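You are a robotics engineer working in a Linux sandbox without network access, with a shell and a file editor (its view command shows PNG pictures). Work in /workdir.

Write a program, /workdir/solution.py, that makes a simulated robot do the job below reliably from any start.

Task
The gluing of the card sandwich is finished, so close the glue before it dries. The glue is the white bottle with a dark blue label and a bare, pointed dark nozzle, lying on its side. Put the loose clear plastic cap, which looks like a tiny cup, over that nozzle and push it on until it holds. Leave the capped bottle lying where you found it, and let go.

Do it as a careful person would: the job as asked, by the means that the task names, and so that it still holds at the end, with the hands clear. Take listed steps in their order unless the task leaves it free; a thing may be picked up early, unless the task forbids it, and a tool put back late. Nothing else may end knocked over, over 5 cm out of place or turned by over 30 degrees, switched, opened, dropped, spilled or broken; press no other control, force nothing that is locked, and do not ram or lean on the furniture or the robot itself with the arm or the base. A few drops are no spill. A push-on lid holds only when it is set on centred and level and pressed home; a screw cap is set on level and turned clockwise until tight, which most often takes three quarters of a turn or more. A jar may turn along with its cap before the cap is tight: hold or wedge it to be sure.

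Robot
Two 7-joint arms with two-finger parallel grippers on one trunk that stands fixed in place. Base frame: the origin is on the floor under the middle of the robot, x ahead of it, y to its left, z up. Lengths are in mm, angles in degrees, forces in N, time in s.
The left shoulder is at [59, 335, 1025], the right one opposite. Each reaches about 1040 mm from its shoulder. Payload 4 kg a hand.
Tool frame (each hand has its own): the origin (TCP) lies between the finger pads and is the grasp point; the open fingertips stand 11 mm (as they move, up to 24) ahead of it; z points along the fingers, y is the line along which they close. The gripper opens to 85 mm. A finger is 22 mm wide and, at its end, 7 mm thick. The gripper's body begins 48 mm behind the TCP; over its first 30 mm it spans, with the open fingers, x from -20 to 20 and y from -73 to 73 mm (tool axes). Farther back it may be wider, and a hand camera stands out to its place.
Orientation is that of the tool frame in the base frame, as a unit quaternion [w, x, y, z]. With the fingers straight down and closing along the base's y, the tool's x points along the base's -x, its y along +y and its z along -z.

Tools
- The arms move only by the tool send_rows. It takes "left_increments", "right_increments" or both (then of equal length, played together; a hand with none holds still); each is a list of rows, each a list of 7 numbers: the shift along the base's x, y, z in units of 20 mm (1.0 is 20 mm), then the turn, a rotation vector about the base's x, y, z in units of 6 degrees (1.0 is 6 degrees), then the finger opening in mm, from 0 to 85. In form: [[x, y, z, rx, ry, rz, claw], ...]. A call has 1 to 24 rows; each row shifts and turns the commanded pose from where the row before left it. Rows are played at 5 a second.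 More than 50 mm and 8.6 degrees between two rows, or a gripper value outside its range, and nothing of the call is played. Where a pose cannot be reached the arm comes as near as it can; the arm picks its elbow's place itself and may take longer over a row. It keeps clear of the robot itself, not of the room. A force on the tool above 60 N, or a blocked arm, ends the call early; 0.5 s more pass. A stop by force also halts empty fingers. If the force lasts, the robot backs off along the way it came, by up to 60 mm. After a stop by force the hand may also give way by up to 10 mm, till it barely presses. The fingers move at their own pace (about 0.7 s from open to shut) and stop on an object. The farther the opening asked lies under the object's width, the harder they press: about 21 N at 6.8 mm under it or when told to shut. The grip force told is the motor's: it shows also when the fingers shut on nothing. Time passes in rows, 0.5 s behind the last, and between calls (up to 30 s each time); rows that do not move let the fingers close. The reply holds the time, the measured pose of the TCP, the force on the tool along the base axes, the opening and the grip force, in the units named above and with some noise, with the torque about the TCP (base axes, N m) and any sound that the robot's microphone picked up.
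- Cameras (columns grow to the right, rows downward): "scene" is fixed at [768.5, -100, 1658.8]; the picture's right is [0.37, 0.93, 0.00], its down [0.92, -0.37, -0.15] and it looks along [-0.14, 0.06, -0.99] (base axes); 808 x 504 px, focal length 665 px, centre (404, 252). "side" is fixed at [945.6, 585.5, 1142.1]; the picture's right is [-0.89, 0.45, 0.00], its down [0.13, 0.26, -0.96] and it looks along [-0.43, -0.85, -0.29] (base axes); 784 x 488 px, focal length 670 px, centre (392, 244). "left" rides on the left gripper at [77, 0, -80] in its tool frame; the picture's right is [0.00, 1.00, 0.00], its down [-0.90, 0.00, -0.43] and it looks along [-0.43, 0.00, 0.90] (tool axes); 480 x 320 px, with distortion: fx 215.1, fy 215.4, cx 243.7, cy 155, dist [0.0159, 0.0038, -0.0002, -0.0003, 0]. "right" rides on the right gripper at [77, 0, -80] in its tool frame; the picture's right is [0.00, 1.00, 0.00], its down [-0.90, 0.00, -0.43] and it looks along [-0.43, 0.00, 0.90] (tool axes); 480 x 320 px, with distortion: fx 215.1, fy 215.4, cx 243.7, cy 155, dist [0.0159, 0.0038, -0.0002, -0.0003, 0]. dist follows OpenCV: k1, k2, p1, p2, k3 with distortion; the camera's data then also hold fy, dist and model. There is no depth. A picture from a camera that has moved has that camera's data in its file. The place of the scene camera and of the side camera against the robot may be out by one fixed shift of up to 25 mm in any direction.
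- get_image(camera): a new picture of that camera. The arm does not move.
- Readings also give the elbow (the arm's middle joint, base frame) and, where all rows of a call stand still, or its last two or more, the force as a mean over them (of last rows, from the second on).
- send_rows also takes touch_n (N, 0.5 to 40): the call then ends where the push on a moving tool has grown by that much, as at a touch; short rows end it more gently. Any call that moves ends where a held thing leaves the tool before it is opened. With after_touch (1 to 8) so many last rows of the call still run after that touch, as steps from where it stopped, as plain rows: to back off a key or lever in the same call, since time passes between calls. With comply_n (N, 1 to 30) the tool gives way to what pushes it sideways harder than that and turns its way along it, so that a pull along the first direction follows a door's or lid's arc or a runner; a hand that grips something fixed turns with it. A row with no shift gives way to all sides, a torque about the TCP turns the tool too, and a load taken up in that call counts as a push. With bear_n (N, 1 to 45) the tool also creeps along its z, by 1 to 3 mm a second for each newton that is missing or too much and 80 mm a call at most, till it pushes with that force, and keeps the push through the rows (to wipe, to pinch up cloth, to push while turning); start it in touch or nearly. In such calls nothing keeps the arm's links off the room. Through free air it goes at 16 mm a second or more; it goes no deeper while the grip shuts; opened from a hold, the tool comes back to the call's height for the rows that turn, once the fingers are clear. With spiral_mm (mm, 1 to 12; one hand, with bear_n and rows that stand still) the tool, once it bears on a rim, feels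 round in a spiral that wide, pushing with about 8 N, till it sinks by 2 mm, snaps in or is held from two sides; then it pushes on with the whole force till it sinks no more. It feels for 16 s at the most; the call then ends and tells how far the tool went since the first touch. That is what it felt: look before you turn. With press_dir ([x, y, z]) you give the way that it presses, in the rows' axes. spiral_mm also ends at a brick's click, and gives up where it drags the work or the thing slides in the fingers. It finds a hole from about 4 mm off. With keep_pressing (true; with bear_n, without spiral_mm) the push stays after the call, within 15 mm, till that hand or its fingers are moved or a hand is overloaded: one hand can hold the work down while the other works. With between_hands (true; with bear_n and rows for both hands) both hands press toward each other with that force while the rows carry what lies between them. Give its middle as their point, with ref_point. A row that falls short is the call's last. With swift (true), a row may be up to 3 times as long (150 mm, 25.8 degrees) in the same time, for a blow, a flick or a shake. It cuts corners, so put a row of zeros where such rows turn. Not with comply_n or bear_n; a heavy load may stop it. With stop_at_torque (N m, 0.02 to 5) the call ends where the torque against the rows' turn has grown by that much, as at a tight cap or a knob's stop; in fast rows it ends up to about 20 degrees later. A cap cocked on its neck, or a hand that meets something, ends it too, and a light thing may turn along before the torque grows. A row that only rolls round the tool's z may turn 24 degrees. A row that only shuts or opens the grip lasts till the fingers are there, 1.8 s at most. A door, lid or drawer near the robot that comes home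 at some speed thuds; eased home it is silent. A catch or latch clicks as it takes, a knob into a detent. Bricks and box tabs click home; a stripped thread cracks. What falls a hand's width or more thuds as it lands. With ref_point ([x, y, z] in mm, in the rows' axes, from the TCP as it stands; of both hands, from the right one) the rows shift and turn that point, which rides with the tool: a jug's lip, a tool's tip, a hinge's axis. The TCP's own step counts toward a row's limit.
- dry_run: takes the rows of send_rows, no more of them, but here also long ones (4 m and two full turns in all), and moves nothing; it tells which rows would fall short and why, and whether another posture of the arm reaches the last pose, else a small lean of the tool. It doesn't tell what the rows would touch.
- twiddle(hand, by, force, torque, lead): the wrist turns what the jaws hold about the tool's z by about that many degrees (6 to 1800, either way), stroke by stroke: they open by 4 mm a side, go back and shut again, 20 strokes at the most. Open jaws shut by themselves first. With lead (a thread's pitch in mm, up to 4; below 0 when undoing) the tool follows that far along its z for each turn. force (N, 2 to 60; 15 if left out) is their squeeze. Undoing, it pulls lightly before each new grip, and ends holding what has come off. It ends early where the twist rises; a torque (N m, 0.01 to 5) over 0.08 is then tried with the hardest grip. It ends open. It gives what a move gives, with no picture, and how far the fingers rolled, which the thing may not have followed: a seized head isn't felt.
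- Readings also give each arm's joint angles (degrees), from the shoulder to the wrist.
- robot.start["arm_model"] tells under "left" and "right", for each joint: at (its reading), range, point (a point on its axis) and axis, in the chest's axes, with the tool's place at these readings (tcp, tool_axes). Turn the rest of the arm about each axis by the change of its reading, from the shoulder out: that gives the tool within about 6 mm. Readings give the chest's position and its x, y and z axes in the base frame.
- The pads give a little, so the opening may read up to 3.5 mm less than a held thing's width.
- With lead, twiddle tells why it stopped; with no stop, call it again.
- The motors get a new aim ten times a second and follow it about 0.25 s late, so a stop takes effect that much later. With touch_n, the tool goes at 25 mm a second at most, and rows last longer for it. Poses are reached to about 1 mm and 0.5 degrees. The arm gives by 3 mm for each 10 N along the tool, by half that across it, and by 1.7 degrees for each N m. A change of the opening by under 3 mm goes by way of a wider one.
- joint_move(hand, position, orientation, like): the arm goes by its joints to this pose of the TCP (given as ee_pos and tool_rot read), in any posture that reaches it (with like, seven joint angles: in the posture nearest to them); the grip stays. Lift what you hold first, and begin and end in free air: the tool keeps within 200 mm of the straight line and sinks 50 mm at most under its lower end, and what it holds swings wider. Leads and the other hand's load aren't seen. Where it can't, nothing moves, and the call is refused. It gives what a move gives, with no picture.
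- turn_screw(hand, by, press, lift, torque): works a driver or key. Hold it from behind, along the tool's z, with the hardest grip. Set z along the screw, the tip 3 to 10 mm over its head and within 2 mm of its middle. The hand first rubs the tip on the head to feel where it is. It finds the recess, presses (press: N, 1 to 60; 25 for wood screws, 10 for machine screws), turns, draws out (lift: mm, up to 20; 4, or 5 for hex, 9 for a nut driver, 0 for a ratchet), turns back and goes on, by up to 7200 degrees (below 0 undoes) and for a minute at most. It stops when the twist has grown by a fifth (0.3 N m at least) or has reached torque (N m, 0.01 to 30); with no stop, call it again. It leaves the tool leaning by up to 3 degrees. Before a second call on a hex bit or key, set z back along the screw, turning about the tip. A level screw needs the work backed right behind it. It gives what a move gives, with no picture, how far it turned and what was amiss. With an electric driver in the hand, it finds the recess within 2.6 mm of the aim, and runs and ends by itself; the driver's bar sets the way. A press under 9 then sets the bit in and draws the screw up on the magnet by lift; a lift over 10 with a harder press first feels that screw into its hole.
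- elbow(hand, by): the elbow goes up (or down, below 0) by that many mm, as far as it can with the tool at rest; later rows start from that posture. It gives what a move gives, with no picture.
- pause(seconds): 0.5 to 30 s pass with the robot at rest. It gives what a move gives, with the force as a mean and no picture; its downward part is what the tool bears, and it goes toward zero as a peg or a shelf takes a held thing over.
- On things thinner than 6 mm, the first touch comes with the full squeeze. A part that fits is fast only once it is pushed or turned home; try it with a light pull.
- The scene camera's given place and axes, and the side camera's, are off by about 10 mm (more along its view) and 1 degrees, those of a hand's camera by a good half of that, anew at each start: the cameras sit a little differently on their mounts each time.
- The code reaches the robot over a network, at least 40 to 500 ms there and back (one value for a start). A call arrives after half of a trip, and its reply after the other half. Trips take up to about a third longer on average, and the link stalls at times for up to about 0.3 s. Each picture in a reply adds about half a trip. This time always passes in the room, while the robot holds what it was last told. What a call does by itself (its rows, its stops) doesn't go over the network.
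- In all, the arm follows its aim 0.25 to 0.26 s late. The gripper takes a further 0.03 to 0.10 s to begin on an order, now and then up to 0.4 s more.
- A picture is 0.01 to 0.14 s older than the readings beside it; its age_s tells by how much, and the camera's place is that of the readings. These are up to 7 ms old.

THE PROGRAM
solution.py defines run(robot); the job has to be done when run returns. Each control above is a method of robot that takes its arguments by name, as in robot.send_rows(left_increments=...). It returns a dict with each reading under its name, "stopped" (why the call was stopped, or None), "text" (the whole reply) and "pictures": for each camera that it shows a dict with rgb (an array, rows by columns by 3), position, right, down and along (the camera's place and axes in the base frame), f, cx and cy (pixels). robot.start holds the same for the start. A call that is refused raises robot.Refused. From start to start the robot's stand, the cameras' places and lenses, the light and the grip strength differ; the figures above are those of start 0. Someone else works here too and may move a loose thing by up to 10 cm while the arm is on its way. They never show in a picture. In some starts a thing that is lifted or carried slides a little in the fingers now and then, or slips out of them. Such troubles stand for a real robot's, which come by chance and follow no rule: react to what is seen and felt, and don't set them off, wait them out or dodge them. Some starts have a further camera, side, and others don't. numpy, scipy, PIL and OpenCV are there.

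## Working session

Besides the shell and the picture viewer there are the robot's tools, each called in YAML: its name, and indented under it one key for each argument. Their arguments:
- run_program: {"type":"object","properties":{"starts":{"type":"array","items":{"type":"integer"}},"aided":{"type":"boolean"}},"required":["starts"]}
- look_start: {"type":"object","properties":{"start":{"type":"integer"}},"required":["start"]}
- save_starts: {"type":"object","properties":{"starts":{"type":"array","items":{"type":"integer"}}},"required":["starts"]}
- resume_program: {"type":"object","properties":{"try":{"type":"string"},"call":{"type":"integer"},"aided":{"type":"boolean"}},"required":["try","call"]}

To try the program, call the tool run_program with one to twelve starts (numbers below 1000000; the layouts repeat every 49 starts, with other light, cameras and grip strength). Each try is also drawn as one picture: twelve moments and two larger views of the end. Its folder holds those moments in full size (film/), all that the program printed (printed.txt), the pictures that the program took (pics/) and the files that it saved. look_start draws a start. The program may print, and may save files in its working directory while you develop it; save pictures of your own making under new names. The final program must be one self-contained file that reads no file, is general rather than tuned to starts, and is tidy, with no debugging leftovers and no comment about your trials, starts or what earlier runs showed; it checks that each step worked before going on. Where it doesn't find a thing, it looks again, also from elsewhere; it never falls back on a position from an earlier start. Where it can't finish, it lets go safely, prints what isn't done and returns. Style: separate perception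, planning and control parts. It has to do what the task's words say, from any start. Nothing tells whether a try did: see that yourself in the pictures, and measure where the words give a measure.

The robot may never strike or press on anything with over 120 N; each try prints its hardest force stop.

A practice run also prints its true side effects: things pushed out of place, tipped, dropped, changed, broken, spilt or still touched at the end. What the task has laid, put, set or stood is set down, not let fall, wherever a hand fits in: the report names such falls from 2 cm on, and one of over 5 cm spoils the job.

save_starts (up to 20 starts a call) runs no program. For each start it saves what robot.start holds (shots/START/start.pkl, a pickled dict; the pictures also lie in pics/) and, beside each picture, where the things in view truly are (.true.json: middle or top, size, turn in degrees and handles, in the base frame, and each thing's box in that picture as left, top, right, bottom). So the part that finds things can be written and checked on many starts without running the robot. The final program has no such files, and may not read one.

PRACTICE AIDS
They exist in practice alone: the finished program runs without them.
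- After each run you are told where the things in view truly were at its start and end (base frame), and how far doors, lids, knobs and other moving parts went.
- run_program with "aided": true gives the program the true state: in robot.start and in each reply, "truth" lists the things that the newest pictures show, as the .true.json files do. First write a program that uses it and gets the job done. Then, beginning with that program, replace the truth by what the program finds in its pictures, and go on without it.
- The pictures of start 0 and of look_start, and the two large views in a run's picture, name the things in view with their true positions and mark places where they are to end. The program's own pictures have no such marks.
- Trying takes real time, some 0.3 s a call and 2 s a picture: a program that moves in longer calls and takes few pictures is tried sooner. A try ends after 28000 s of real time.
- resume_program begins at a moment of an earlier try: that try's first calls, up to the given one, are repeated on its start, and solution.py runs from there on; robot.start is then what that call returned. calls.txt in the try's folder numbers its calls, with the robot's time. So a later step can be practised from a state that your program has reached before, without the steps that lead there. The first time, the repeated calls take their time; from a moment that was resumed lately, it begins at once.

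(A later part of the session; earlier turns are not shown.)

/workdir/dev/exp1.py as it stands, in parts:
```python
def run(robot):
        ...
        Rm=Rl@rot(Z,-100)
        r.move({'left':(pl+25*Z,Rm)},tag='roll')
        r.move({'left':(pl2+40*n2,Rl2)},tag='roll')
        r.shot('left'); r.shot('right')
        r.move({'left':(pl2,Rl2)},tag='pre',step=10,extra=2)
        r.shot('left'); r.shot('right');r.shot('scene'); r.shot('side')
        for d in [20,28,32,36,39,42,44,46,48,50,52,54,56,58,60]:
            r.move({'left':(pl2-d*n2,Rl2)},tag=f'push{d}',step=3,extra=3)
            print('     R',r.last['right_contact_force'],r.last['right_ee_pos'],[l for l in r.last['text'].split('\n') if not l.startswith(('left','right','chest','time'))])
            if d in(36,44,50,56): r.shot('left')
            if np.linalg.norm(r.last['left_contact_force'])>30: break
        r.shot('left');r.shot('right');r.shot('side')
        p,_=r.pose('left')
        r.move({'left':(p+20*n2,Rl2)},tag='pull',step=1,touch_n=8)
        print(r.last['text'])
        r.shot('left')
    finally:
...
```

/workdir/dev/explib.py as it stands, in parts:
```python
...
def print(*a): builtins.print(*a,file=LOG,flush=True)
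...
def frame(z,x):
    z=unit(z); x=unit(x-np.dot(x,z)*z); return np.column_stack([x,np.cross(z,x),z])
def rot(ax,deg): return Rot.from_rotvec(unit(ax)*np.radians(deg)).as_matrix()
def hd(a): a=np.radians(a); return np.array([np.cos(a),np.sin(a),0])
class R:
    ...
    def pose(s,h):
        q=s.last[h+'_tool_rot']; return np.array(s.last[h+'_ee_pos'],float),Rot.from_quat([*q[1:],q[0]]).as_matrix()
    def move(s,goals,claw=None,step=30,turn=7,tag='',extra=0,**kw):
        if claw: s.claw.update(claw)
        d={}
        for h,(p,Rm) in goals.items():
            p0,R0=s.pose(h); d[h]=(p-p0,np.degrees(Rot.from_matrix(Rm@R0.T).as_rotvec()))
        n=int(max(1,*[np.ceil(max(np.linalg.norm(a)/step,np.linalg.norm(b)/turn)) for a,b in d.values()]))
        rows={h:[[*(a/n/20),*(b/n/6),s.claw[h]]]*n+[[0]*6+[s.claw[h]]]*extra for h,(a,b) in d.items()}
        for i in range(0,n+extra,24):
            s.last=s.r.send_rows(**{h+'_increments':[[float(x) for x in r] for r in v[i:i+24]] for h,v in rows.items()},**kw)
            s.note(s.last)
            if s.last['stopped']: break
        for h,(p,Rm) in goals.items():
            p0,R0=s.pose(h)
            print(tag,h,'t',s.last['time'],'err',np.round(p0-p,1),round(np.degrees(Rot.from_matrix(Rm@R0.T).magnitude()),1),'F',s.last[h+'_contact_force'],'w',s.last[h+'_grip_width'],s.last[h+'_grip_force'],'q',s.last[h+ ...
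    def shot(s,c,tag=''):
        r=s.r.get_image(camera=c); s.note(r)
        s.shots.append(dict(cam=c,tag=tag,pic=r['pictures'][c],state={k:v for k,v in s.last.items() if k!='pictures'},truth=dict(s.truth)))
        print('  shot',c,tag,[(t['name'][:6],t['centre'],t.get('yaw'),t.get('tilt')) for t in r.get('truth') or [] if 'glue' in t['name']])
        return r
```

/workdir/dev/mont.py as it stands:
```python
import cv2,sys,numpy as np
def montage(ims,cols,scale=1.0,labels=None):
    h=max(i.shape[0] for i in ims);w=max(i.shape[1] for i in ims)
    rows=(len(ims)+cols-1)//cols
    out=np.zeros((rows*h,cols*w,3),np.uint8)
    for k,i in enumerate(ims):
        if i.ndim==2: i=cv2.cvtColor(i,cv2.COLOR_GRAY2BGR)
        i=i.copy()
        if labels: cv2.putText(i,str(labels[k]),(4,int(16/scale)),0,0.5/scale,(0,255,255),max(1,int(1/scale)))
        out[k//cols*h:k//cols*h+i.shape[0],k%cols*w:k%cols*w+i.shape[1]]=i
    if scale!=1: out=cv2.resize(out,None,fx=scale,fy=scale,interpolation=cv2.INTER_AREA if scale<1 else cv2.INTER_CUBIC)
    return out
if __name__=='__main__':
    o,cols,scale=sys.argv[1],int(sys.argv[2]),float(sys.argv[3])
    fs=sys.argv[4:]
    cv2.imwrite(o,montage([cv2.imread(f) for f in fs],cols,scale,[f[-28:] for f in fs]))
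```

View /workdir/v/a.jpg

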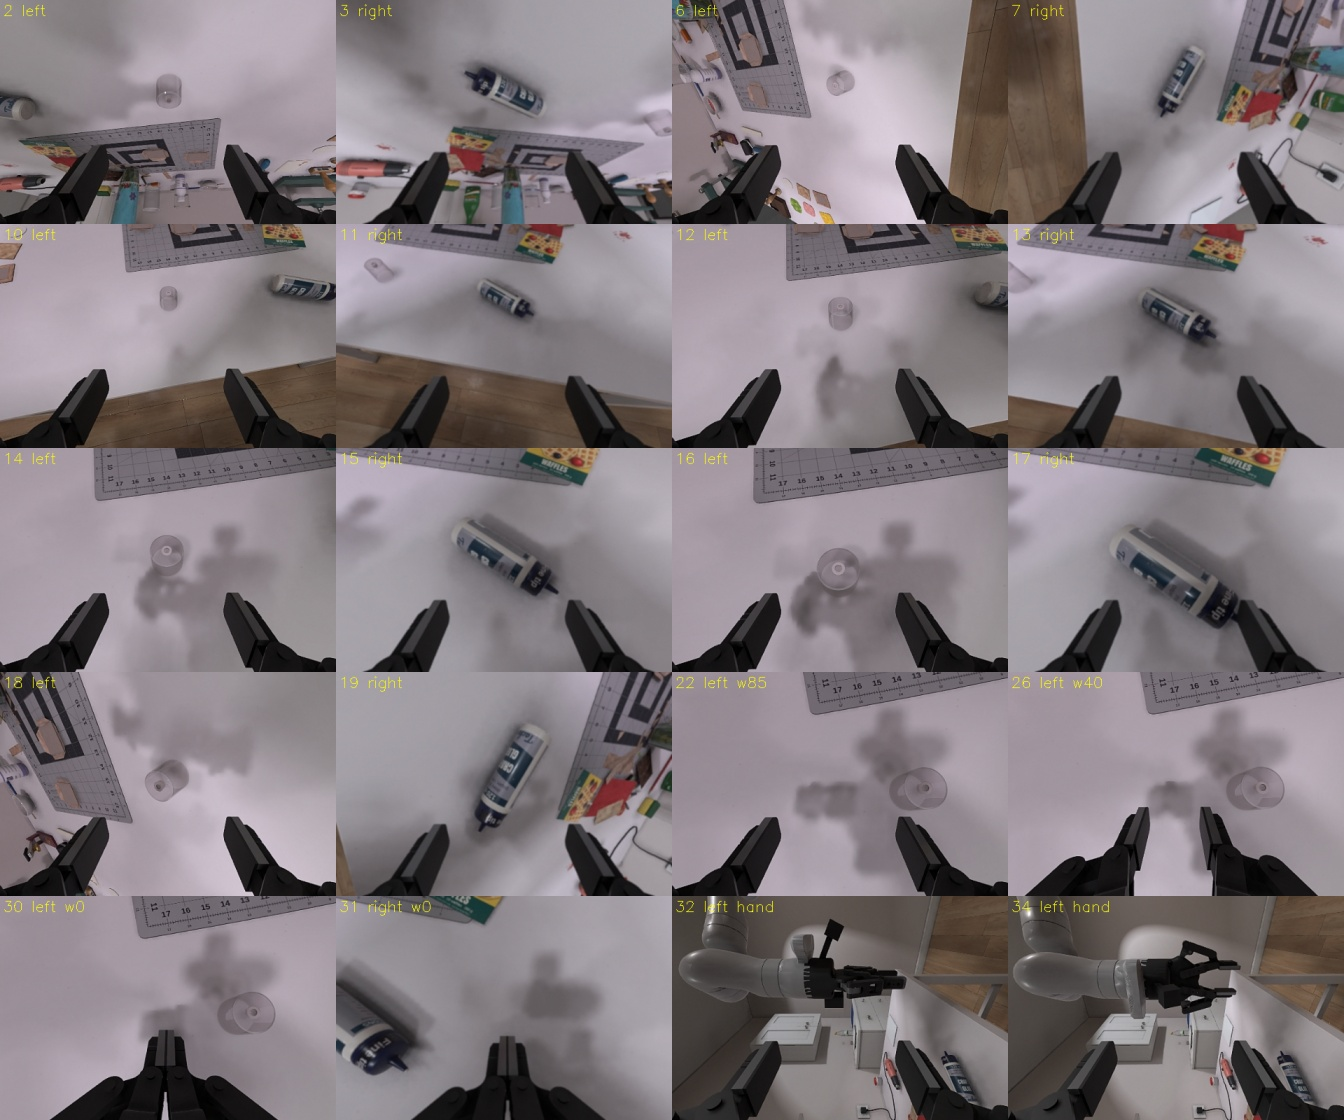

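```bash
cd /workdir; cat > dev/cam.py <<'E'
import numpy as np,cv2
from scipy.spatial.transform import Rotation as Rot
class Cam:
    def __init__(s,pic,m=np.zeros(6)):
        s.pic=pic
        R=np.column_stack([pic['right'],pic['down'],pic['along']]); U,_,V=np.linalg.svd(R); R=U@V
        s.R0=R; s.p0=np.array(pic['position'],float)
        s.p=s.p0+R@m[:3]; s.R=R@Rot.from_rotvec(np.radians(m[3:])).as_matrix()
        s.K=np.array([[pic['f'],0,pic['cx']],[0,pic.get('fy',pic['f']),pic['cy']],[0,0,1.]]); s.D=np.array(pic.get('dist',np.zeros(5)),float)
    def proj(s,X):
        q=(np.asarray(X,float)-s.p)@s.R; x=q[...,0]/q[...,2]; y=q[...,1]/q[...,2]; r=x*x+y*y
        k1,k2,p1,p2,k3=s.D; g=1+r*(k1+r*(k2+r*k3))
        return np.stack([s.K[0,0]*(x*g+2*p1*x*y+p2*(r+2*x*x))+s.K[0,2],s.K[1,1]*(y*g+p1*(r+2*y*y)+2*p2*x*y)+s.K[1,2]],-1)
    def norm(s,uv):
        q=cv2.undistortPoints(np.asarray(uv,float).reshape(-1,1,2),s.K,s.D).reshape(-1,2); q=np.c_[q,np.ones(len(q))]
        return q/np.linalg.norm(q,axis=1,keepdims=True)
    def rays(s,uv): return s.norm(uv)@s.R.T
E
cat > dev/ba.py <<'E'
import pickle,sys,itertools
sys.path.insert(0,'dev')
from cam import *
from scipy.optimize import least_squares
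out={}
for st in (0,2):
  S=pickle.load(open(f'runs/006_start{st}/shots.pkl','rb'))
  for hand in('left','right'):
    V=[x for x in S if x['cam']==hand and x['tag'] in('','w85')]
    x=V[0]; q=x['state'][hand+'_tool_rot']; Rt=Rot.from_quat([*q[1:],q[0]]).as_matrix(); c=Cam(x['pic'])
    print('nominal',Rt.T@(c.p0-x['state'][hand+'_ee_pos']),(Rt.T@c.R0).round(4).T.tolist())
    sift=cv2.SIFT_create(contrastThreshold=0.015,enable_precise_upscale=True)
    F=[]
    for x in V:
        g=cv2.cvtColor(x['pic']['rgb'],cv2.COLOR_RGB2GRAY); c=Cam(x['pic'])
        # rectify on the table plane
        xs,ys=np.meshgrid(np.arange(850,1300,1.),np.arange(-500,700,1.),indexing='ij')
        X=np.stack([xs,ys,np.full_like(xs,761)],-1); uv=c.proj(X).astype(np.float32)
        ok=(((X-c.p)@c.R[:,2])>0.55*np.linalg.norm(X-c.p,axis=-1))&((c.p[2]-761)/np.linalg.norm(X-c.p,axis=-1)>0.3)
        m=np.full(g.shape,255,np.uint8); m[195:,:170]=0; m[195:,310:]=0
        w=cv2.remap(g,uv[...,0],uv[...,1],cv2.INTER_CUBIC); mm=cv2.erode(cv2.remap(m,uv[...,0],uv[...,1],cv2.INTER_NEAREST)*ok,np.ones((9,9),np.uint8))
        k,d=sift.detectAndCompute(w,mm)
        if d is None: continue
        P=np.array([[850+p.pt[1],-500+p.pt[0],761] for p in k])
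        F.append((x['pic'],P,c.norm(c.proj(P)),d))
    M=[]
    for i,j in itertools.combinations(range(len(F)),2):
        D=np.linalg.norm(F[i][3][:,None]-F[j][3][None],axis=2); D[np.linalg.norm(F[i][1][:,None]-F[j][1][None],axis=2)>45]=1e4
        o=np.argsort(D,1); a=np.arange(len(D)); ok=(D[a,o[:,0]]<0.7*np.minimum(D[a,o[:,1]],400))
        if ok.sum()>5: M.append((i,j,a[ok],o[ok,0]))
    def res(p):
        C=[Cam(f[0],p[:6]) for f in F]; R=[]
        for i,j,a,b in M:
            r1=F[i][2][a]@C[i].R.T; r2=F[j][2][b]@C[j].R.T
            X1=C[i].p+r1*((p[6]-C[i].p[2])/r1[:,2])[:,None];X2=C[j].p+r2*((p[6]-C[j].p[2])/r2[:,2])[:,None]
            R.append((X1-X2)[:,:2].ravel())
        return np.concatenate(R)
    p=np.r_[np.zeros(6),761]
    for fs in(5,1,0.6): o=least_squares(res,p,loss='cauchy',f_scale=fs); p=o.x
    print(st,hand,len(M),len(o.fun)//2,p.round(2),np.median(abs(o.fun)).round(2),np.sqrt(np.diag(np.linalg.inv(o.jac.T@o.jac))).round(2))
    out[st,hand]=p[:6]
pickle.dump(out,open('dev/mounts.pkl','wb'))
E
python3 dev/ba.py
```

```text
nominal [ 76.75072203   1.15868609 -79.61076632] [[-0.002, 1.0, 0.002], [-0.9028, -0.001, -0.43], [-0.43, -0.0027, 0.9028]]
0 left 65 4215 [ 3.0200e+00 -2.5200e+00  6.2300e+00  8.0000e-02  3.4000e-01  1.8000e-01
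  7.6044e+02] 0.8 [0.07 0.07 0.16 0.01 0.01 0.02 0.12]
nominal [ 77.15553646  -0.93350934 -80.52957068] [[0.0001, 1.0, -0.0008], [-0.9025, -0.0003, -0.4307], [-0.4307, 0.0007, 0.9025]]
0 right 57 2530 [-9.3000e-01 -8.0400e+00  8.0300e+00 -5.3000e-01  3.1000e-01 -3.0000e-02
  7.6195e+02] 0.5 [0.13 0.1  0.18 0.01 0.02 0.03 0.13]
nominal [ 76.0915812   -0.12660373 -79.20906036] [[0.001, 1.0, -0.0023], [-0.9019, -0.0001, -0.432], [-0.432, 0.0025, 0.9019]]
2 left 66 3580 [ 2.7100e+00  8.8000e-01  1.4900e+00 -1.9000e-01  2.2000e-01  1.5000e-01
  7.6209e+02] 0.72 [0.08 0.08 0.17 0.01 0.01 0.03 0.12]
nominal [ 77.24649767  -0.26395982 -80.80079779] [[0.0003, 1.0, -0.0001], [-0.9019, 0.0003, -0.432], [-0.432, 0.0002, 0.9019]]
2 right 54 2727 [3.1200e+00 4.0200e+00 3.4300e+00 1.8000e-01 5.4000e-01 3.4000e-01
 7.6243e+02] 0.51 [0.13 0.1  0.17 0.01 0.02 0.03 0.13]
```

```bash
cd /workdir; python3 - <<'E'
import pickle,sys
sys.path.insert(0,'dev')
from cam import *
from mont import montage
for x in pickle.load(open(f'runs/005_start2/shots.pkl','rb')): print(x['pic']['position'],x['pic']['along'],x['state']['left_ee_pos'],x['pic']['age_s'])
M=pickle.load(open('dev/mounts.pkl','rb'))
RN=np.array([[0,1,0],[-0.9028,0,-0.43],[-0.43,0,0.9028]]).T
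ims=[]
for st,h,tag in[(0,'left','w85'),(0,'right','w85'),(2,'left','w40'),(2,'right','w0')]:
    x=[x for x in pickle.load(open(f'runs/006_start{st}/shots.pkl','rb')) if x['cam']==h and x['tag']==tag][0]
    c=Cam(x['pic'],M[st,h]); Rt=c.R0@RN.T; pt=c.p0-Rt@[77,0,-80]
    w=x['state'][h+'_grip_width']; tip={'w85':11,'w40':22.3,'w0':24}[tag]
    im=(255*(x['pic']['rgb'][...,::-1]/255.)**0.55).astype(np.uint8)
    k=5; im=cv2.resize(im,None,fx=k,fy=k,interpolation=cv2.INTER_CUBIC)
    for sy in(-1,1):
      for xx in(-11,11):
        for yy in(0,7):
          for zz in(tip,tip-37.5):
            uv=(c.proj(pt+Rt@[xx,sy*(w/2+yy),zz])+.5)*k-.5
            cv2.circle(im,tuple(int(round(v)) for v in uv),2,(0,0,255),-1)
    u0=int(c.proj(pt+Rt@[0,-w/2,0])[0])
    ims.append(im[185*k:300*k,(u0-70)*k:(u0+40)*k])
cv2.imwrite('v/a.jpg',montage(ims,2))
E
```

```text
[564.4 -37.8 830.4] [ 0.7724 -0.5399 -0.3346] [654.7, -101.1, 828.3] 0.044
[564.5 -37.8 830.5] [ 0.7726 -0.5399 -0.3342] [654.9, -101.1, 828.5] 0.043
[564.5 -37.8 830.5] [ 0.7726 -0.54   -0.3341] [654.9, -101.2, 828.5] 0.038
[564.5 -37.8 830.5] [ 0.7726 -0.54   -0.3341] [654.9, -101.1, 828.5] 0.013
[564.5 -37.8 830.5] [ 0.7726 -0.54   -0.3342] [654.9, -101.1, 828.5] 0.045
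[564.5 -37.8 830.5] [ 0.7726 -0.5399 -0.3342] [654.9, -101.1, 828.5] 0.034
[564.6 -37.8 830.5] [ 0.7726 -0.5399 -0.3342] [654.9, -101.1, 828.5] 0.019
[564.5 -37.8 830.5] [ 0.7726 -0.5399 -0.3342] [654.9, -101.1, 828.5] 0.028
[564.5 -37.8 830.5] [ 0.7726 -0.54   -0.3341] [654.9, -101.1, 828.5] 0.027
```

View /workdir/v/a.jpg

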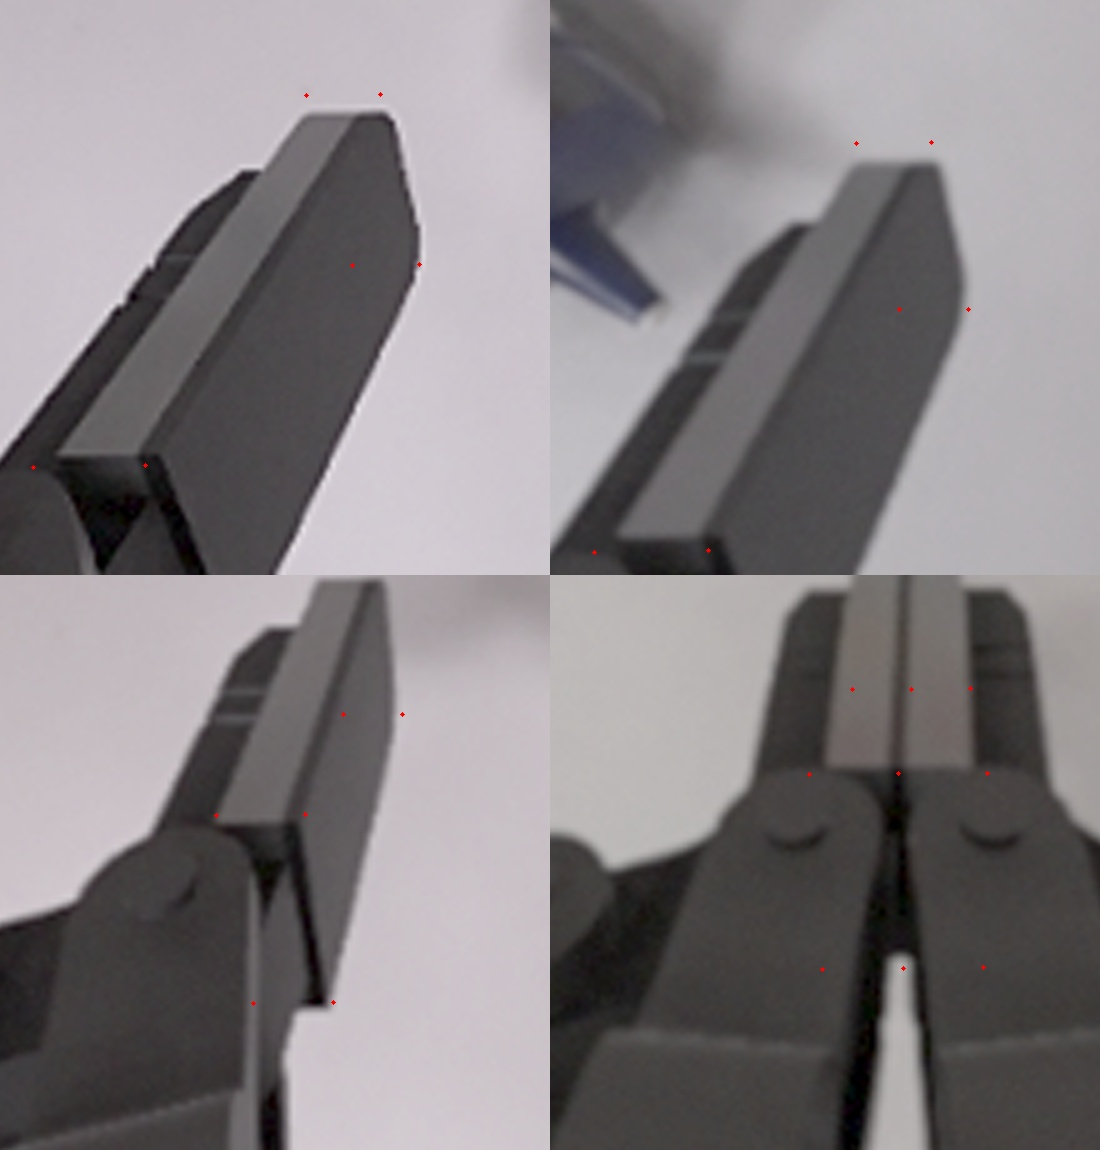

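```bash
cd /workdir; python3 - <<'E'
import pickle,sys
sys.path.insert(0,'dev')
from cam import *
from mont import montage
M=pickle.load(open('dev/mounts.pkl','rb'))
def rect(x,m,o,a,b,ra,rb,k,step,gam=0.6):
    c=Cam(x['pic'],m)
    A,B=np.meshgrid(np.arange(*ra,1/k),np.arange(*rb,1/k))
    uv=c.proj(o+A[...,None]*a+B[...,None]*b).astype(np.float32)
    im=(255*(x['pic']['rgb'][...,::-1]/255.)**gam).astype(np.uint8)
    w=cv2.remap(im,uv[...,0],uv[...,1],cv2.INTER_CUBIC)
    for v in range(ra[0],ra[1],step):
        cv2.putText(w,str(v),(int((v-ra[0])*k),10),0,0.33,(0,0,255))
        for u in range(rb[0],rb[1],step):
            w[int((u-rb[0])*k):int((u-rb[0])*k)+2,int((v-ra[0])*k):int((v-ra[0])*k)+2]=(0,0,255)
            cv2.putText(w,str(u),(0,int((u-rb[0])*k)),0,0.33,(0,0,255))
    return w
S=pickle.load(open(f'runs/006_start0/shots.pkl','rb'))
ims=[]
for i,ax in[(32,0),(34,1)]:
    x=S[i];q=x['state']['right_tool_rot']; Rt=Rot.from_quat([*q[1:],q[0]]).as_matrix()
    ims.append(rect(x,M[0,'left'],np.array(x['state']['right_ee_pos']),Rt[:,2],Rt[:,ax],(-240,40),(-100,120),2.3,20))
n=np.array([np.cos(np.radians(245)),np.sin(np.radians(245)),0])
for st,i,y in[(0,15,-213),(2,15,-113)]:
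    x=pickle.load(open(f'runs/006_start{st}/shots.pkl','rb'))[i]
    o=np.array([791,y,779.5])-69.5*n; c=Cam(x['pic'],M[st,'right']); b=np.cross(n,c.p-o); b/=np.linalg.norm(b)
    print((c.p-o)@n,np.linalg.norm(np.cross(n,c.p-o)))
    ims.append(rect(x,M[st,'right'],o,n,b,(-10,150),(-30,30),4.025,10))
cv2.imwrite('v/a.png',np.vstack([montage(ims[:2],2)[:,:1288],montage(ims[2:],2)[:,:1288]]))
E
```

```text
101.94721301923173 175.97600470436845
112.47720329379315 179.98137834427786
```

View /workdir/v/a.png

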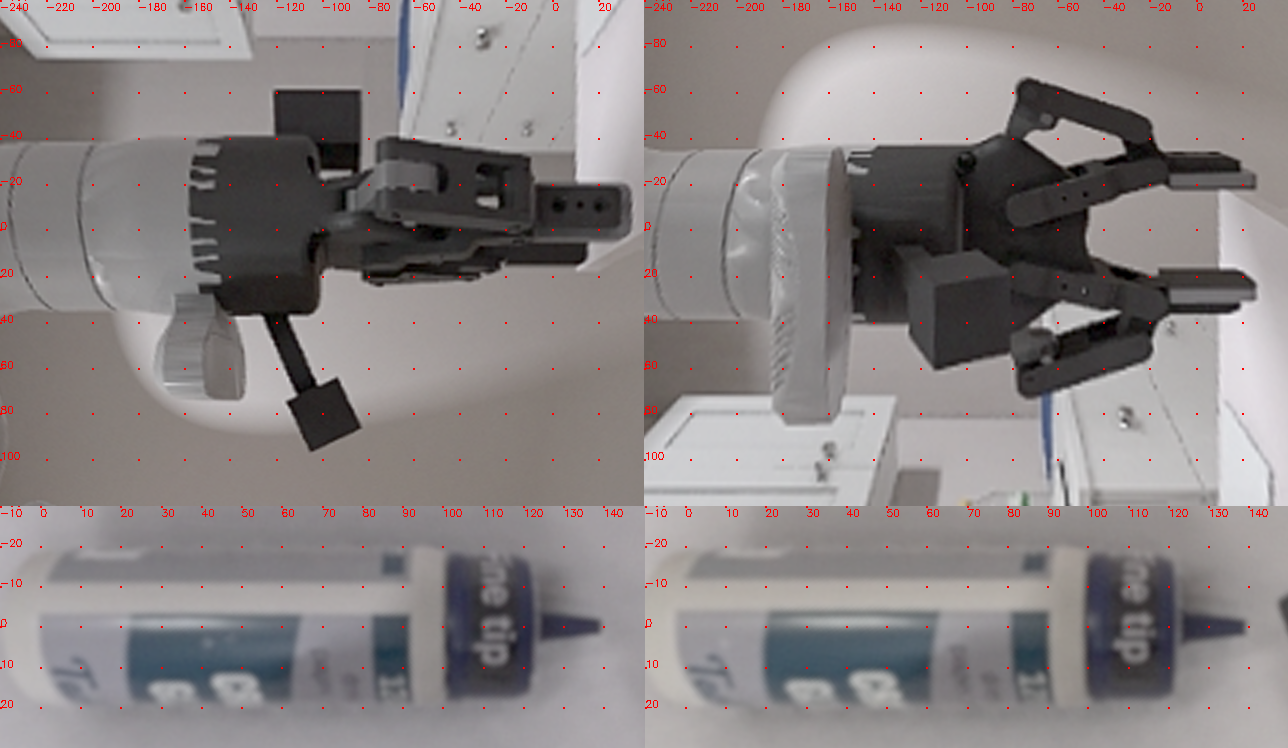

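```bash
cd /workdir; python3 - <<'E'
s=open('dev/explib.py').read()
s=s.replace("""s.last[h+'_joint angles'],s.last['stopped'])""","""s.last[h+'_joint angles'],s.last['stopped'],s.last.get('heard',''))
        print('      T',[(t['name'][:6],t['centre'],t.get('yaw'),t.get('tilt')) for t in s.last.get('truth') or [] if 'glue' in t['name']])""")
open('dev/explib.py','w').write(s)
E
cat > dev/exp4.py <<'E'
def run(robot):
    r=R(robot)
    home={h:r.pose(h) for h in('left','right')}
    def plan():
        b=np.array(r.truth['glue bottle']['centre']); c=np.array(r.truth['clear glue cap']['centre']) if 'clear glue cap' in r.truth else b+[29,313,0]
        b[2]=c[2]=779.5
        n=hd(r.truth['glue bottle']['yaw']+90); side=np.cross(Z,n)
        Rr=rot(n,12)@frame(-Z-np.tan(np.radians(15))*n,-n)
        if Rr[:,2]@side<0: Rr=rot(n,-24)@Rr
        u=hd(-15)
        Rl=frame(-Z*np.cos(t)+np.sin(t)*u,u)
        gb=b-17*n
        return gb,n,gb-14*Rr[:,2],Rr,c+2*Z-8*Rl[:,2],Rl
    try:
        t=np.radians(40)
        gb,n,pr,Rr,pl,Rl=plan()
        r.move({'left':(np.array([590,190,1020.]),frame(-Z+0.45*hd(-15),-hd(-15))),'right':(np.array([590,-220,1020.]),frame(-Z+0.45*hd(15),-hd(15)))},tag='survey',extra=1)
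        r.shot('left','survey'); r.shot('right','survey')
        gb,n,pr,Rr,pl,Rl=plan()
        r.move({'left':(pl-200*Rl[:,2],Rl@rot(Z,90)),'right':(pr-170*Rr[:,2],Rr)},tag='look',extra=1)
        r.shot('left','far'); r.shot('right','far')
        for d in (110,55):
            gb,n,pr,Rr,pl,Rl=plan()
            r.move({'left':(pl-d*Rl[:,2]+10*Z,Rl),'right':(pr-d*Rr[:,2],Rr)},tag='look',extra=1)
            r.shot('left','near'); r.shot('right','near')
        gb,n,pr,Rr,pl,Rl=plan()
        r.move({'left':(pl-55*Rl[:,2]+10*Z,Rl),'right':(pr-55*Rr[:,2],Rr)},tag='look')
        r.move({'left':(pl,Rl),'right':(pr,Rr)},claw={'left':66,'right':56},step=10,tag='down',extra=1)
        r.shot('left','around'); r.shot('right','around')
        w=37.3
        r.move({'left':r.pose('left')},claw={'left':0},tag='close',extra=2)
        for k in range(5):
            r.move({'right':r.pose('right')},claw={'right':w},tag=f'close{w:.2f}',extra=3)
            F=r.last['right_grip_force']
            if 4<F<7: break
            w+=np.clip((F-5.5)/6,-.5,.5)
        r.shot('left','held'); r.shot('right','held')
        r.move({'left':(pl+25*Z,Rl),'right':(pr+20*Z,Rr)},tag='lift',step=8,extra=3)
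        n2=hd(130)
        gb2=np.array([gb[0]-10,max(gb[1],-150),799.5])
        s2=np.cross(Z,n2)
        Rr2=frame(-Z-np.tan(np.radians(15))*n2,-n2)
        Rr2=rot(n2,20)@Rr2
        if Rr2[:,2]@s2>0: Rr2=rot(n2,-40)@Rr2
        pr2=gb2-14*Rr2[:,2]
        tip=gb2+(17+69.5)*n2
        Rl2=frame(-n2*np.cos(t)-Z*np.sin(t),-Z)
        cc=tip+(19.5+10)*n2
        pl2=cc+2*n2-8*Rl2[:,2]
        r.move({'right':(pr2,Rr2),'left':(pl+25*Z,Rl@rot(Z,100))},tag='turn')
        r.shot('left','held'); r.shot('right','held')
        r.move({'left':(pl2+40*n2,Rl2)},tag='roll')
        r.shot('left','pre'); r.shot('right','pre')
        if r.last['left_grip_width']<30 or r.last['right_grip_force']<1:
            r.shot('scene','lost'); r.shot('side','lost'); builtins.print('lost'); return
        r.move({'left':(pl2+10*n2,Rl2)},tag='pre',step=10)
        r.move({'left':(pl2,Rl2)},tag='pre',step=10,extra=2)
        r.shot('left','pre')
        snap=False
        for d in [20,28,34,40,44,47,50,53,56,59,62]:
            r.move({'left':(pl2-d*n2,Rl2)},tag=f'push{d}',step=3,extra=3)
            if d in(20,): r.shot('left','push')
            if r.last.get('heard'): snap=True; break
        builtins.print('snap',snap,d,F)
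        r.shot('left','on');r.shot('right','on')
        p,Rn=r.pose('left')
        r.move({'left':(p+15*n2,Rn)},tag='relax',step=3,extra=3)
        p,Rn=r.pose('left')
        r.move({'left':(p+6*n2,Rn)},tag='pull',step=3,extra=3)
        p,Rn=r.pose('left')
        r.move({'left':(p-5*n2,Rn)},tag='relax',step=3,extra=3)
        r.move({'left':r.pose('left')},claw={'left':70},tag='open')
        r.move({'left':(p+50*n2+60*Z,Rn)},tag='back')
        r.shot('left','capped')
        r.move({'right':(pr+20*Z,Rr),'left':(p+80*n2+160*Z,Rn)},tag='turn')
        r.move({'right':(pr+1*Z,Rr)},tag='down',step=4,extra=3)
        r.move({'right':r.pose('right')},claw={'right':56},tag='open')
        r.move({'right':(pr-110*Rr[:,2],Rr)},tag='up')
        r.shot('right','done')
        r.move(home)
    finally:
        pickle.dump(r.shots,open('shots.pkl','wb'))
E
cat dev/explib.py dev/exp4.py > solution.py
```

```text
(no output)
```

run_program:
  starts: [1,3,5,6,7,8,9,10]
  aided: true

```text
start 1: the program ran to its end; ended at 102 s after 58 calls; force stops 0; side effects: glue bottle/cap tipped; glue bottle was pushed out of place; picture: runs/007_start1/film.png
truly, at the start (base frame, mm): glue bottle middle [741.0, -213.0, 779.0], turned 155.0 degrees; clear glue cap middle [770.0, 100.0, 779.0], turned -90.0 degrees
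truly, at the end (base frame, mm): glue bottle middle [733.0, -95.0, 780.0], turned -152.0 degrees; clear glue cap middle [654.0, -57.0, 779.0], turned 55.0 degrees
truly, parts that move: inner tile bottom flap turns from 180 (shut) to 0 (open) degrees: 12.1 at the start, 12.1 to 12.1 on the way, 12.1 at the end; inner tile right flap turns from 180 (shut) to 0 (open) degrees: 28.1 at the start, 28.1 to 28.1 on the way, 28.1 at the end; outer tile bottom flap turns from 180 (shut) to 0 (open) degrees: 10.1 at the start, 10.1 to 10.1 on the way, 10.1 at the end; inner tile left flap turns from 180 (shut) to 0 (open) degrees: 16.1 at the start, 16.1 to 16.1 on the way, 16.1 at the end; outer tile right flap turns from 180 (shut) to 0 (open) degrees: 14.1 at the start, 14.1 to 14.1 on the way, 14.1 at the end; outer tile left flap turns from 180 (shut) to 0 (open) degrees: 9.1 at the start, 9.1 to 9.1 on the way, 9.1 at the end; outer tile top flap turns from 180 (shut) to 0 (open) degrees: 30.1 at the start, 30.1 to 30.1 on the way, 30.1 at the end; inner tile top flap turns from 180 (shut) to 0 (open) degrees: 34.1 at the start, 34.1 to 34.1 on the way, 34.1 at the end
snap False 62 4.6

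start 3: the program ran to its end; ended at 34 s after 35 calls; force stops 0; side effects: glue bottle/cap tipped; picture: runs/007_start3/film.png
truly, at the start (base frame, mm): glue bottle middle [841.0, -163.0, 779.0], turned 155.0 degrees; clear glue cap middle [870.0, 150.0, 779.0], turned -90.0 degrees
truly, at the end (base frame, mm): glue bottle middle [901.0, -79.0, 780.0], turned -39.0 degrees; clear glue cap middle [872.0, 103.0, 780.0], turned 124.0 degrees; printed box card middle [1043.0, -220.0, 762.0], turned -108.0 degrees; kraft paper offcut middle [1094.0, -226.0, 762.0], its own corners [[1085.0, -217.0, 762.0], [1087.0, -225.0, 762.0], [1102.0, -239.0, 762.0], [1102.0, -221.0, 762.0]], 100% lying open; pale paper offcut middle [1082.0, -262.0, 760.0], its own corners [[1082.0, -243.0, 760.0], [1073.0, -274.0, 760.0], [1083.0, -279.0, 760.0], [1089.0, -252.0, 760.0]], 100% lying open; paper triangle middle [1103.0, -84.0, 762.0], its own corners [[1095.0, -80.0, 762.0], [1099.0, -97.0, 762.0], [1099.0, -97.0, 762.0], [1114.0, -76.0, 762.0]], 100% lying open; kraft paper offcut middle [1090.0, -260.0, 760.0], its own corners [[1084.0, -242.0, 760.0], [1079.0, -275.0, 760.0], [1098.0, -279.0, 760.0], [1101.0, -244.0, 760.0]], 100% lying open; dyed paper strip middle [1139.0, -156.0, 765.0], its own corners [[1106.0, -176.0, 767.0], [1116.0, -191.0, 769.0], [1173.0, -136.0, 762.0], [1173.0, -136.0, 762.0]], 100% lying open; dyed paper strip middle [1159.0, -130.0, 763.0], its own corners [[1106.0, -146.0, 762.0], [1112.0, -158.0, 763.0], [1211.0, -115.0, 764.0], [1207.0, -100.0, 763.0]], 100% lying open; wide paper strip middle [1168.0, -148.0, 762.0], its own corners [[1086.0, -119.0, 762.0], [1081.0, -150.0, 762.0], [1253.0, -176.0, 762.0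], [1252.0, -146.0, 762.0]], 100% lying open; inner tile bottom flap middle [1102.0, 58.0, 763.0], turned to 12.1 degrees (shut 180.0, open 0.0); dyed paper strip middle [1173.0, -135.0, 763.0], its own corners [[1190.0, -101.0, 762.0], [1142.0, -158.0, 765.0], [1154.0, -169.0, 765.0], [1204.0, -111.0, 762.0]], 100% lying open; inner tile right flap middle [1138.0, 24.0, 765.0], turned to 28.1 degrees (shut 180.0, open 0.0); grey craft mat middle [1150.0, 0.0, 761.0], turned -90.0 degrees; red painted card middle [1177.0, -233.0, 770.0], turned -4.0 degrees; dyed paper strip middle [1196.0, -130.0, 762.0], its own corners [[1217.0, -89.0, 762.0], [1161.0, -161.0, 762.0], [1176.0, -172.0, 762.0], [1230.0, -98.0, 762.0]], 100% lying open
truly, parts that move: inner tile bottom flap turns from 180 (shut) to 0 (open) degrees: 12.1 at the start, 12.1 to 12.1 on the way, 12.1 at the end; inner tile left flap turns from 180 (shut) to 0 (open) degrees: 16.1 at the start, 16.1 to 16.1 on the way, 16.1 at the end; outer tile bottom flap turns from 180 (shut) to 0 (open) degrees: 10.1 at the start, 10.1 to 10.1 on the way, 10.1 at the end; inner tile right flap turns from 180 (shut) to 0 (open) degrees: 28.1 at the start, 28.1 to 28.1 on the way, 28.1 at the end; outer tile right flap turns from 180 (shut) to 0 (open) degrees: 14.1 at the start, 14.1 to 14.1 on the way, 14.1 at the end; inner tile top flap turns from 180 (shut) to 0 (open) degrees: 34.1 at the start, 34.1 to 34.1 on the way, 34.1 at the end
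lost

start 5: the program ran to its end; ended at 71 s after 56 calls; force stops 0; side effects: glue bottle/cap tipped; picture: runs/007_start5/film.png
truly, at the start (base frame, mm): glue bottle middle [791.0, -163.0, 779.0], turned 155.0 degrees; clear glue cap middle [820.0, 150.0, 779.0], turned -90.0 degrees
truly, at the end (base frame, mm): glue bottle middle [797.0, -140.0, 780.0], turned 155.0 degrees; clear glue cap middle [724.0, -118.0, 779.0], turned 50.0 degrees
truly, parts that move: inner tile right flap turns from 180 (shut) to 0 (open) degrees: 28.1 at the start, 28.1 to 28.1 on the way, 28.1 at the end; inner tile left flap turns from 180 (shut) to 0 (open) degrees: 16.1 at the start, 16.1 to 16.1 on the way, 16.1 at the end; inner tile bottom flap turns from 180 (shut) to 0 (open) degrees: 12.1 at the start, 12.1 to 12.1 on the way, 12.1 at the end; outer tile bottom flap turns from 180 (shut) to 0 (open) degrees: 10.1 at the start, 10.1 to 10.1 on the way, 10.1 at the end; outer tile right flap turns from 180 (shut) to 0 (open) degrees: 14.1 at the start, 14.1 to 14.1 on the way, 14.1 at the end; inner tile top flap turns from 180 (shut) to 0 (open) degrees: 34.1 at the start, 34.1 to 34.1 on the way, 34.1 at the end; outer tile left flap turns from 180 (shut) to 0 (open) degrees: 9.1 at the start, 9.1 to 9.1 on the way, 9.1 at the end
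snap False 62 4.8

start 6: the program ran to its end; ended at 47 s after 35 calls; force stops 0; side effects: glue bottle/cap tipped; picture: runs/007_start6/film.png
truly, at the start (base frame, mm): glue bottle middle [791.0, -213.0, 779.0], turned 155.0 degrees; clear glue cap middle [820.0, 100.0, 779.0], turned -90.0 degrees
truly, at the end (base frame, mm): glue bottle middle [791.0, -213.0, 779.0], turned 155.0 degrees; clear glue cap middle [835.0, 73.0, 780.0], turned -53.0 degrees; printed box card middle [993.0, -270.0, 762.0], turned -108.0 degrees; paper triangle middle [1053.0, -134.0, 762.0], its own corners [[1045.0, -130.0, 762.0], [1049.0, -147.0, 762.0], [1049.0, -147.0, 762.0], [1064.0, -126.0, 762.0]], 100% lying open; kraft paper offcut middle [1044.0, -276.0, 762.0], its own corners [[1035.0, -267.0, 762.0], [1037.0, -275.0, 762.0], [1052.0, -289.0, 762.0], [1052.0, -271.0, 762.0]], 100% lying open; pale paper offcut middle [1032.0, -312.0, 760.0], its own corners [[1032.0, -293.0, 760.0], [1023.0, -324.0, 760.0], [1033.0, -329.0, 760.0], [1039.0, -302.0, 760.0]], 100% lying open; kraft paper offcut middle [1040.0, -310.0, 760.0], its own corners [[1034.0, -292.0, 760.0], [1029.0, -325.0, 760.0], [1048.0, -329.0, 760.0], [1051.0, -294.0, 760.0]], 100% lying open; dyed paper strip middle [1089.0, -206.0, 765.0], its own corners [[1056.0, -226.0, 767.0], [1066.0, -241.0, 769.0], [1123.0, -186.0, 762.0], [1123.0, -186.0, 762.0]], 100% lying open; inner tile bottom flap middle [1052.0, 8.0, 763.0], turned to 12.1 degrees (shut 180.0, open 0.0); dyed paper strip middle [1109.0, -180.0, 763.0], its own corners [[1056.0, -196.0, 762.0], [1062.0, -208.0, 763.0], [1161.0, -165.0, 764.0], [1157.0, -150.0, 763.0]], 100% lying open; inner tile right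 flap middle [1088.0, -26.0, 765.0], turned to 28.1 degrees (shut 180.0, open 0.0); grey craft mat middle [1100.0, -50.0, 761.0], turned -90.0 degrees; wide paper strip middle [1118.0, -198.0, 762.0], its own corners [[1036.0, -169.0, 762.0], [1031.0, -200.0, 762.0], [1203.0, -226.0, 762.0], [1202.0, -196.0, 762.0]], 100% lying open; bread tile middle [1088.0, 8.0, 762.0], turned -91.0 degrees; red painted card middle [1127.0, -283.0, 770.0], turned -4.0 degrees; inner tile top flap middle [1124.0, 8.0, 765.0], turned to 34.1 degrees (shut 180.0, open 0.0)
truly, parts that move: inner tile bottom flap turns from 180 (shut) to 0 (open) degrees: 12.1 at the start, 12.1 to 12.1 on the way, 12.1 at the end; inner tile left flap turns from 180 (shut) to 0 (open) degrees: 16.1 at the start, 16.1 to 16.1 on the way, 16.1 at the end; outer tile bottom flap turns from 180 (shut) to 0 (open) degrees: 10.1 at the start, 10.1 to 10.1 on the way, 10.1 at the end; inner tile right flap turns from 180 (shut) to 0 (open) degrees: 28.1 at the start, 28.1 to 28.1 on the way, 28.1 at the end; outer tile right flap turns from 180 (shut) to 0 (open) degrees: 14.1 at the start, 14.1 to 14.1 on the way, 14.1 at the end; inner tile top flap turns from 180 (shut) to 0 (open) degrees: 34.1 at the start, 34.1 to 34.1 on the way, 34.1 at the end
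lost

start 7: the program ran to its end; ended at 84 s after 57 calls; force stops 0; side effects: glue bottle/cap tipped; picture: runs/007_start7/film.png
truly, at the start (base frame, mm): glue bottle middle [741.0, -213.0, 779.0], turned 155.0 degrees; clear glue cap middle [770.0, 100.0, 779.0], turned -90.0 degrees
truly, at the end (base frame, mm): glue bottle middle [744.0, -200.0, 780.0], turned 154.0 degrees; clear glue cap middle [719.0, -252.0, 779.0], turned 152.0 degrees
truly, parts that move: inner tile bottom flap turns from 180 (shut) to 0 (open) degrees: 12.1 at the start, 12.1 to 12.1 on the way, 12.1 at the end; inner tile right flap turns from 180 (shut) to 0 (open) degrees: 28.1 at the start, 28.1 to 28.1 on the way, 28.1 at the end; outer tile bottom flap turns from 180 (shut) to 0 (open) degrees: 10.1 at the start, 10.1 to 10.1 on the way, 10.1 at the end; inner tile left flap turns from 180 (shut) to 0 (open) degrees: 16.1 at the start, 16.1 to 16.1 on the way, 16.1 at the end; outer tile right flap turns from 180 (shut) to 0 (open) degrees: 14.1 at the start, 14.1 to 14.1 on the way, 14.1 at the end; inner tile top flap turns from 180 (shut) to 0 (open) degrees: 34.1 at the start, 34.1 to 34.1 on the way, 34.1 at the end
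snap False 62 6.6

start 8: the program ran to its end; ended at 75 s after 56 calls; force stops 0; side effects: glue bottle/cap tipped; picture: runs/007_start8/film.png
truly, at the start (base frame, mm): glue bottle middle [791.0, -113.0, 779.0], turned 155.0 degrees; clear glue cap middle [820.0, 200.0, 779.0], turned -90.0 degrees
truly, at the end (base frame, mm): glue bottle middle [807.0, -79.0, 780.0], turned 155.0 degrees; clear glue cap middle [781.0, -137.0, 779.0], turned 152.0 degrees
truly, parts that move: outer tile bottom flap turns from 180 (shut) to 0 (open) degrees: 10.1 at the start, 10.1 to 10.1 on the way, 10.1 at the end; inner tile right flap turns from 180 (shut) to 0 (open) degrees: 28.1 at the start, 28.1 to 28.1 on the way, 28.1 at the end; inner tile left flap turns from 180 (shut) to 0 (open) degrees: 16.1 at the start, 16.1 to 16.1 on the way, 16.1 at the end; inner tile bottom flap turns from 180 (shut) to 0 (open) degrees: 12.1 at the start, 12.1 to 12.1 on the way, 12.1 at the end; outer tile right flap turns from 180 (shut) to 0 (open) degrees: 14.1 at the start, 14.1 to 14.1 on the way, 14.1 at the end; inner tile top flap turns from 180 (shut) to 0 (open) degrees: 34.1 at the start, 34.1 to 34.1 on the way, 34.1 at the end; outer tile left flap turns from 180 (shut) to 0 (open) degrees: 9.1 at the start, 9.1 to 9.1 on the way, 9.1 at the end; outer tile top flap turns from 180 (shut) to 0 (open) degrees: 30.1 at the start, 30.1 to 30.1 on the way, 30.1 at the end
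snap False 62 4.6

start 9: the program ran to its end; ended at 36 s after 35 calls; force stops 0; side effects: glue bottle is still touched; picture: runs/007_start9/film.png
truly, at the start (base frame, mm): glue bottle middle [841.0, -163.0, 779.0], turned 155.0 degrees; clear glue cap middle [870.0, 150.0, 779.0], turned -90.0 degrees
truly, at the end (base frame, mm): glue bottle middle [857.0, -162.0, 780.0], turned 166.0 degrees; printed box card middle [1043.0, -220.0, 762.0], turned -108.0 degrees; clear glue cap middle [887.0, 149.0, 779.0], turned -94.0 degrees; paper triangle middle [1103.0, -84.0, 762.0], its own corners [[1095.0, -80.0, 762.0], [1099.0, -97.0, 762.0], [1099.0, -97.0, 762.0], [1114.0, -76.0, 762.0]], 100% lying open; dyed paper strip middle [1159.0, -130.0, 763.0], its own corners [[1106.0, -146.0, 762.0], [1112.0, -158.0, 763.0], [1211.0, -115.0, 764.0], [1207.0, -100.0, 763.0]], 100% lying open; wide paper strip middle [1168.0, -148.0, 762.0], its own corners [[1086.0, -119.0, 762.0], [1081.0, -150.0, 762.0], [1253.0, -176.0, 762.0], [1252.0, -146.0, 762.0]], 100% lying open; inner tile bottom flap middle [1102.0, 58.0, 763.0], turned to 12.1 degrees (shut 180.0, open 0.0); inner tile right flap middle [1138.0, 24.0, 765.0], turned to 28.1 degrees (shut 180.0, open 0.0); grey craft mat middle [1150.0, 0.0, 761.0], turned -90.0 degrees; red painted card middle [1177.0, -233.0, 770.0], turned -4.0 degrees; bread tile middle [1138.0, 58.0, 762.0], turned -91.0 degrees; dyed paper sheet middle [1194.0, -277.0, 770.0], its own corners [[1138.0, -265.0, 765.0], [1155.0, -316.0, 765.0], [1250.0, -288.0, 776.0], [1231.0, -239.0, 775.0]], 100% lying open; fineliner cap middle [1226.0, -185.0, 766.0], turned -49.0 degrees; inner tile top flap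 middle [1174.0, 58.0, 765.0], turned to 34.1 degrees (shut 180.0, open 0.0); bent metal straw middle [1253.0, -57.0, 913.0], turned -70.0 degrees; blue marker middle [1272.0, -204.0, 768.0], turned -86.0 degrees
truly, parts that move: inner tile bottom flap turns from 180 (shut) to 0 (open) degrees: 12.1 at the start, 12.1 to 12.1 on the way, 12.1 at the end; inner tile left flap turns from 180 (shut) to 0 (open) degrees: 16.1 at the start, 16.1 to 16.1 on the way, 16.1 at the end; outer tile bottom flap turns from 180 (shut) to 0 (open) degrees: 10.1 at the start, 10.1 to 10.1 on the way, 10.1 at the end; inner tile right flap turns from 180 (shut) to 0 (open) degrees: 28.1 at the start, 28.1 to 28.1 on the way, 28.1 at the end; outer tile right flap turns from 180 (shut) to 0 (open) degrees: 14.1 at the start, 14.1 to 14.1 on the way, 14.1 at the end; inner tile top flap turns from 180 (shut) to 0 (open) degrees: 34.1 at the start, 34.1 to 34.1 on the way, 34.1 at the end; outer tile left flap turns from 180 (shut) to 0 (open) degrees: 9.1 at the start, 9.1 to 9.1 on the way, 9.1 at the end
lost

start 10: the program ran to its end; ended at 79 s after 56 calls; force stops 0; side effects: glue bottle/cap tipped; picture: runs/007_start10/film.png
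truly, at the start (base frame, mm): glue bottle middle [741.0, -163.0, 779.0], turned 155.0 degrees
truly, at the end (base frame, mm): glue bottle middle [747.0, -149.0, 780.0], turned 155.0 degrees; clear glue cap middle [721.0, -205.0, 779.0], turned 152.0 degrees
truly, parts that move: inner tile bottom flap turns from 180 (shut) to 0 (open) degrees: 12.1 at the start, 12.1 to 12.1 on the way, 12.1 at the end; inner tile right flap turns from 180 (shut) to 0 (open) degrees: 28.1 at the start, 28.1 to 28.1 on the way, 28.1 at the end; outer tile bottom flap turns from 180 (shut) to 0 (open) degrees: 10.1 at the start, 10.1 to 10.1 on the way, 10.1 at the end; inner tile left flap turns from 180 (shut) to 0 (open) degrees: 16.1 at the start, 16.1 to 16.1 on the way, 16.1 at the end; outer tile right flap turns from 180 (shut) to 0 (open) degrees: 14.1 at the start, 14.1 to 14.1 on the way, 14.1 at the end; inner tile top flap turns from 180 (shut) to 0 (open) degrees: 34.1 at the start, 34.1 to 34.1 on the way, 34.1 at the end; outer tile left flap turns from 180 (shut) to 0 (open) degrees: 9.1 at the start, 9.1 to 9.1 on the way, 9.1 at the end
snap False 62 5.2
```

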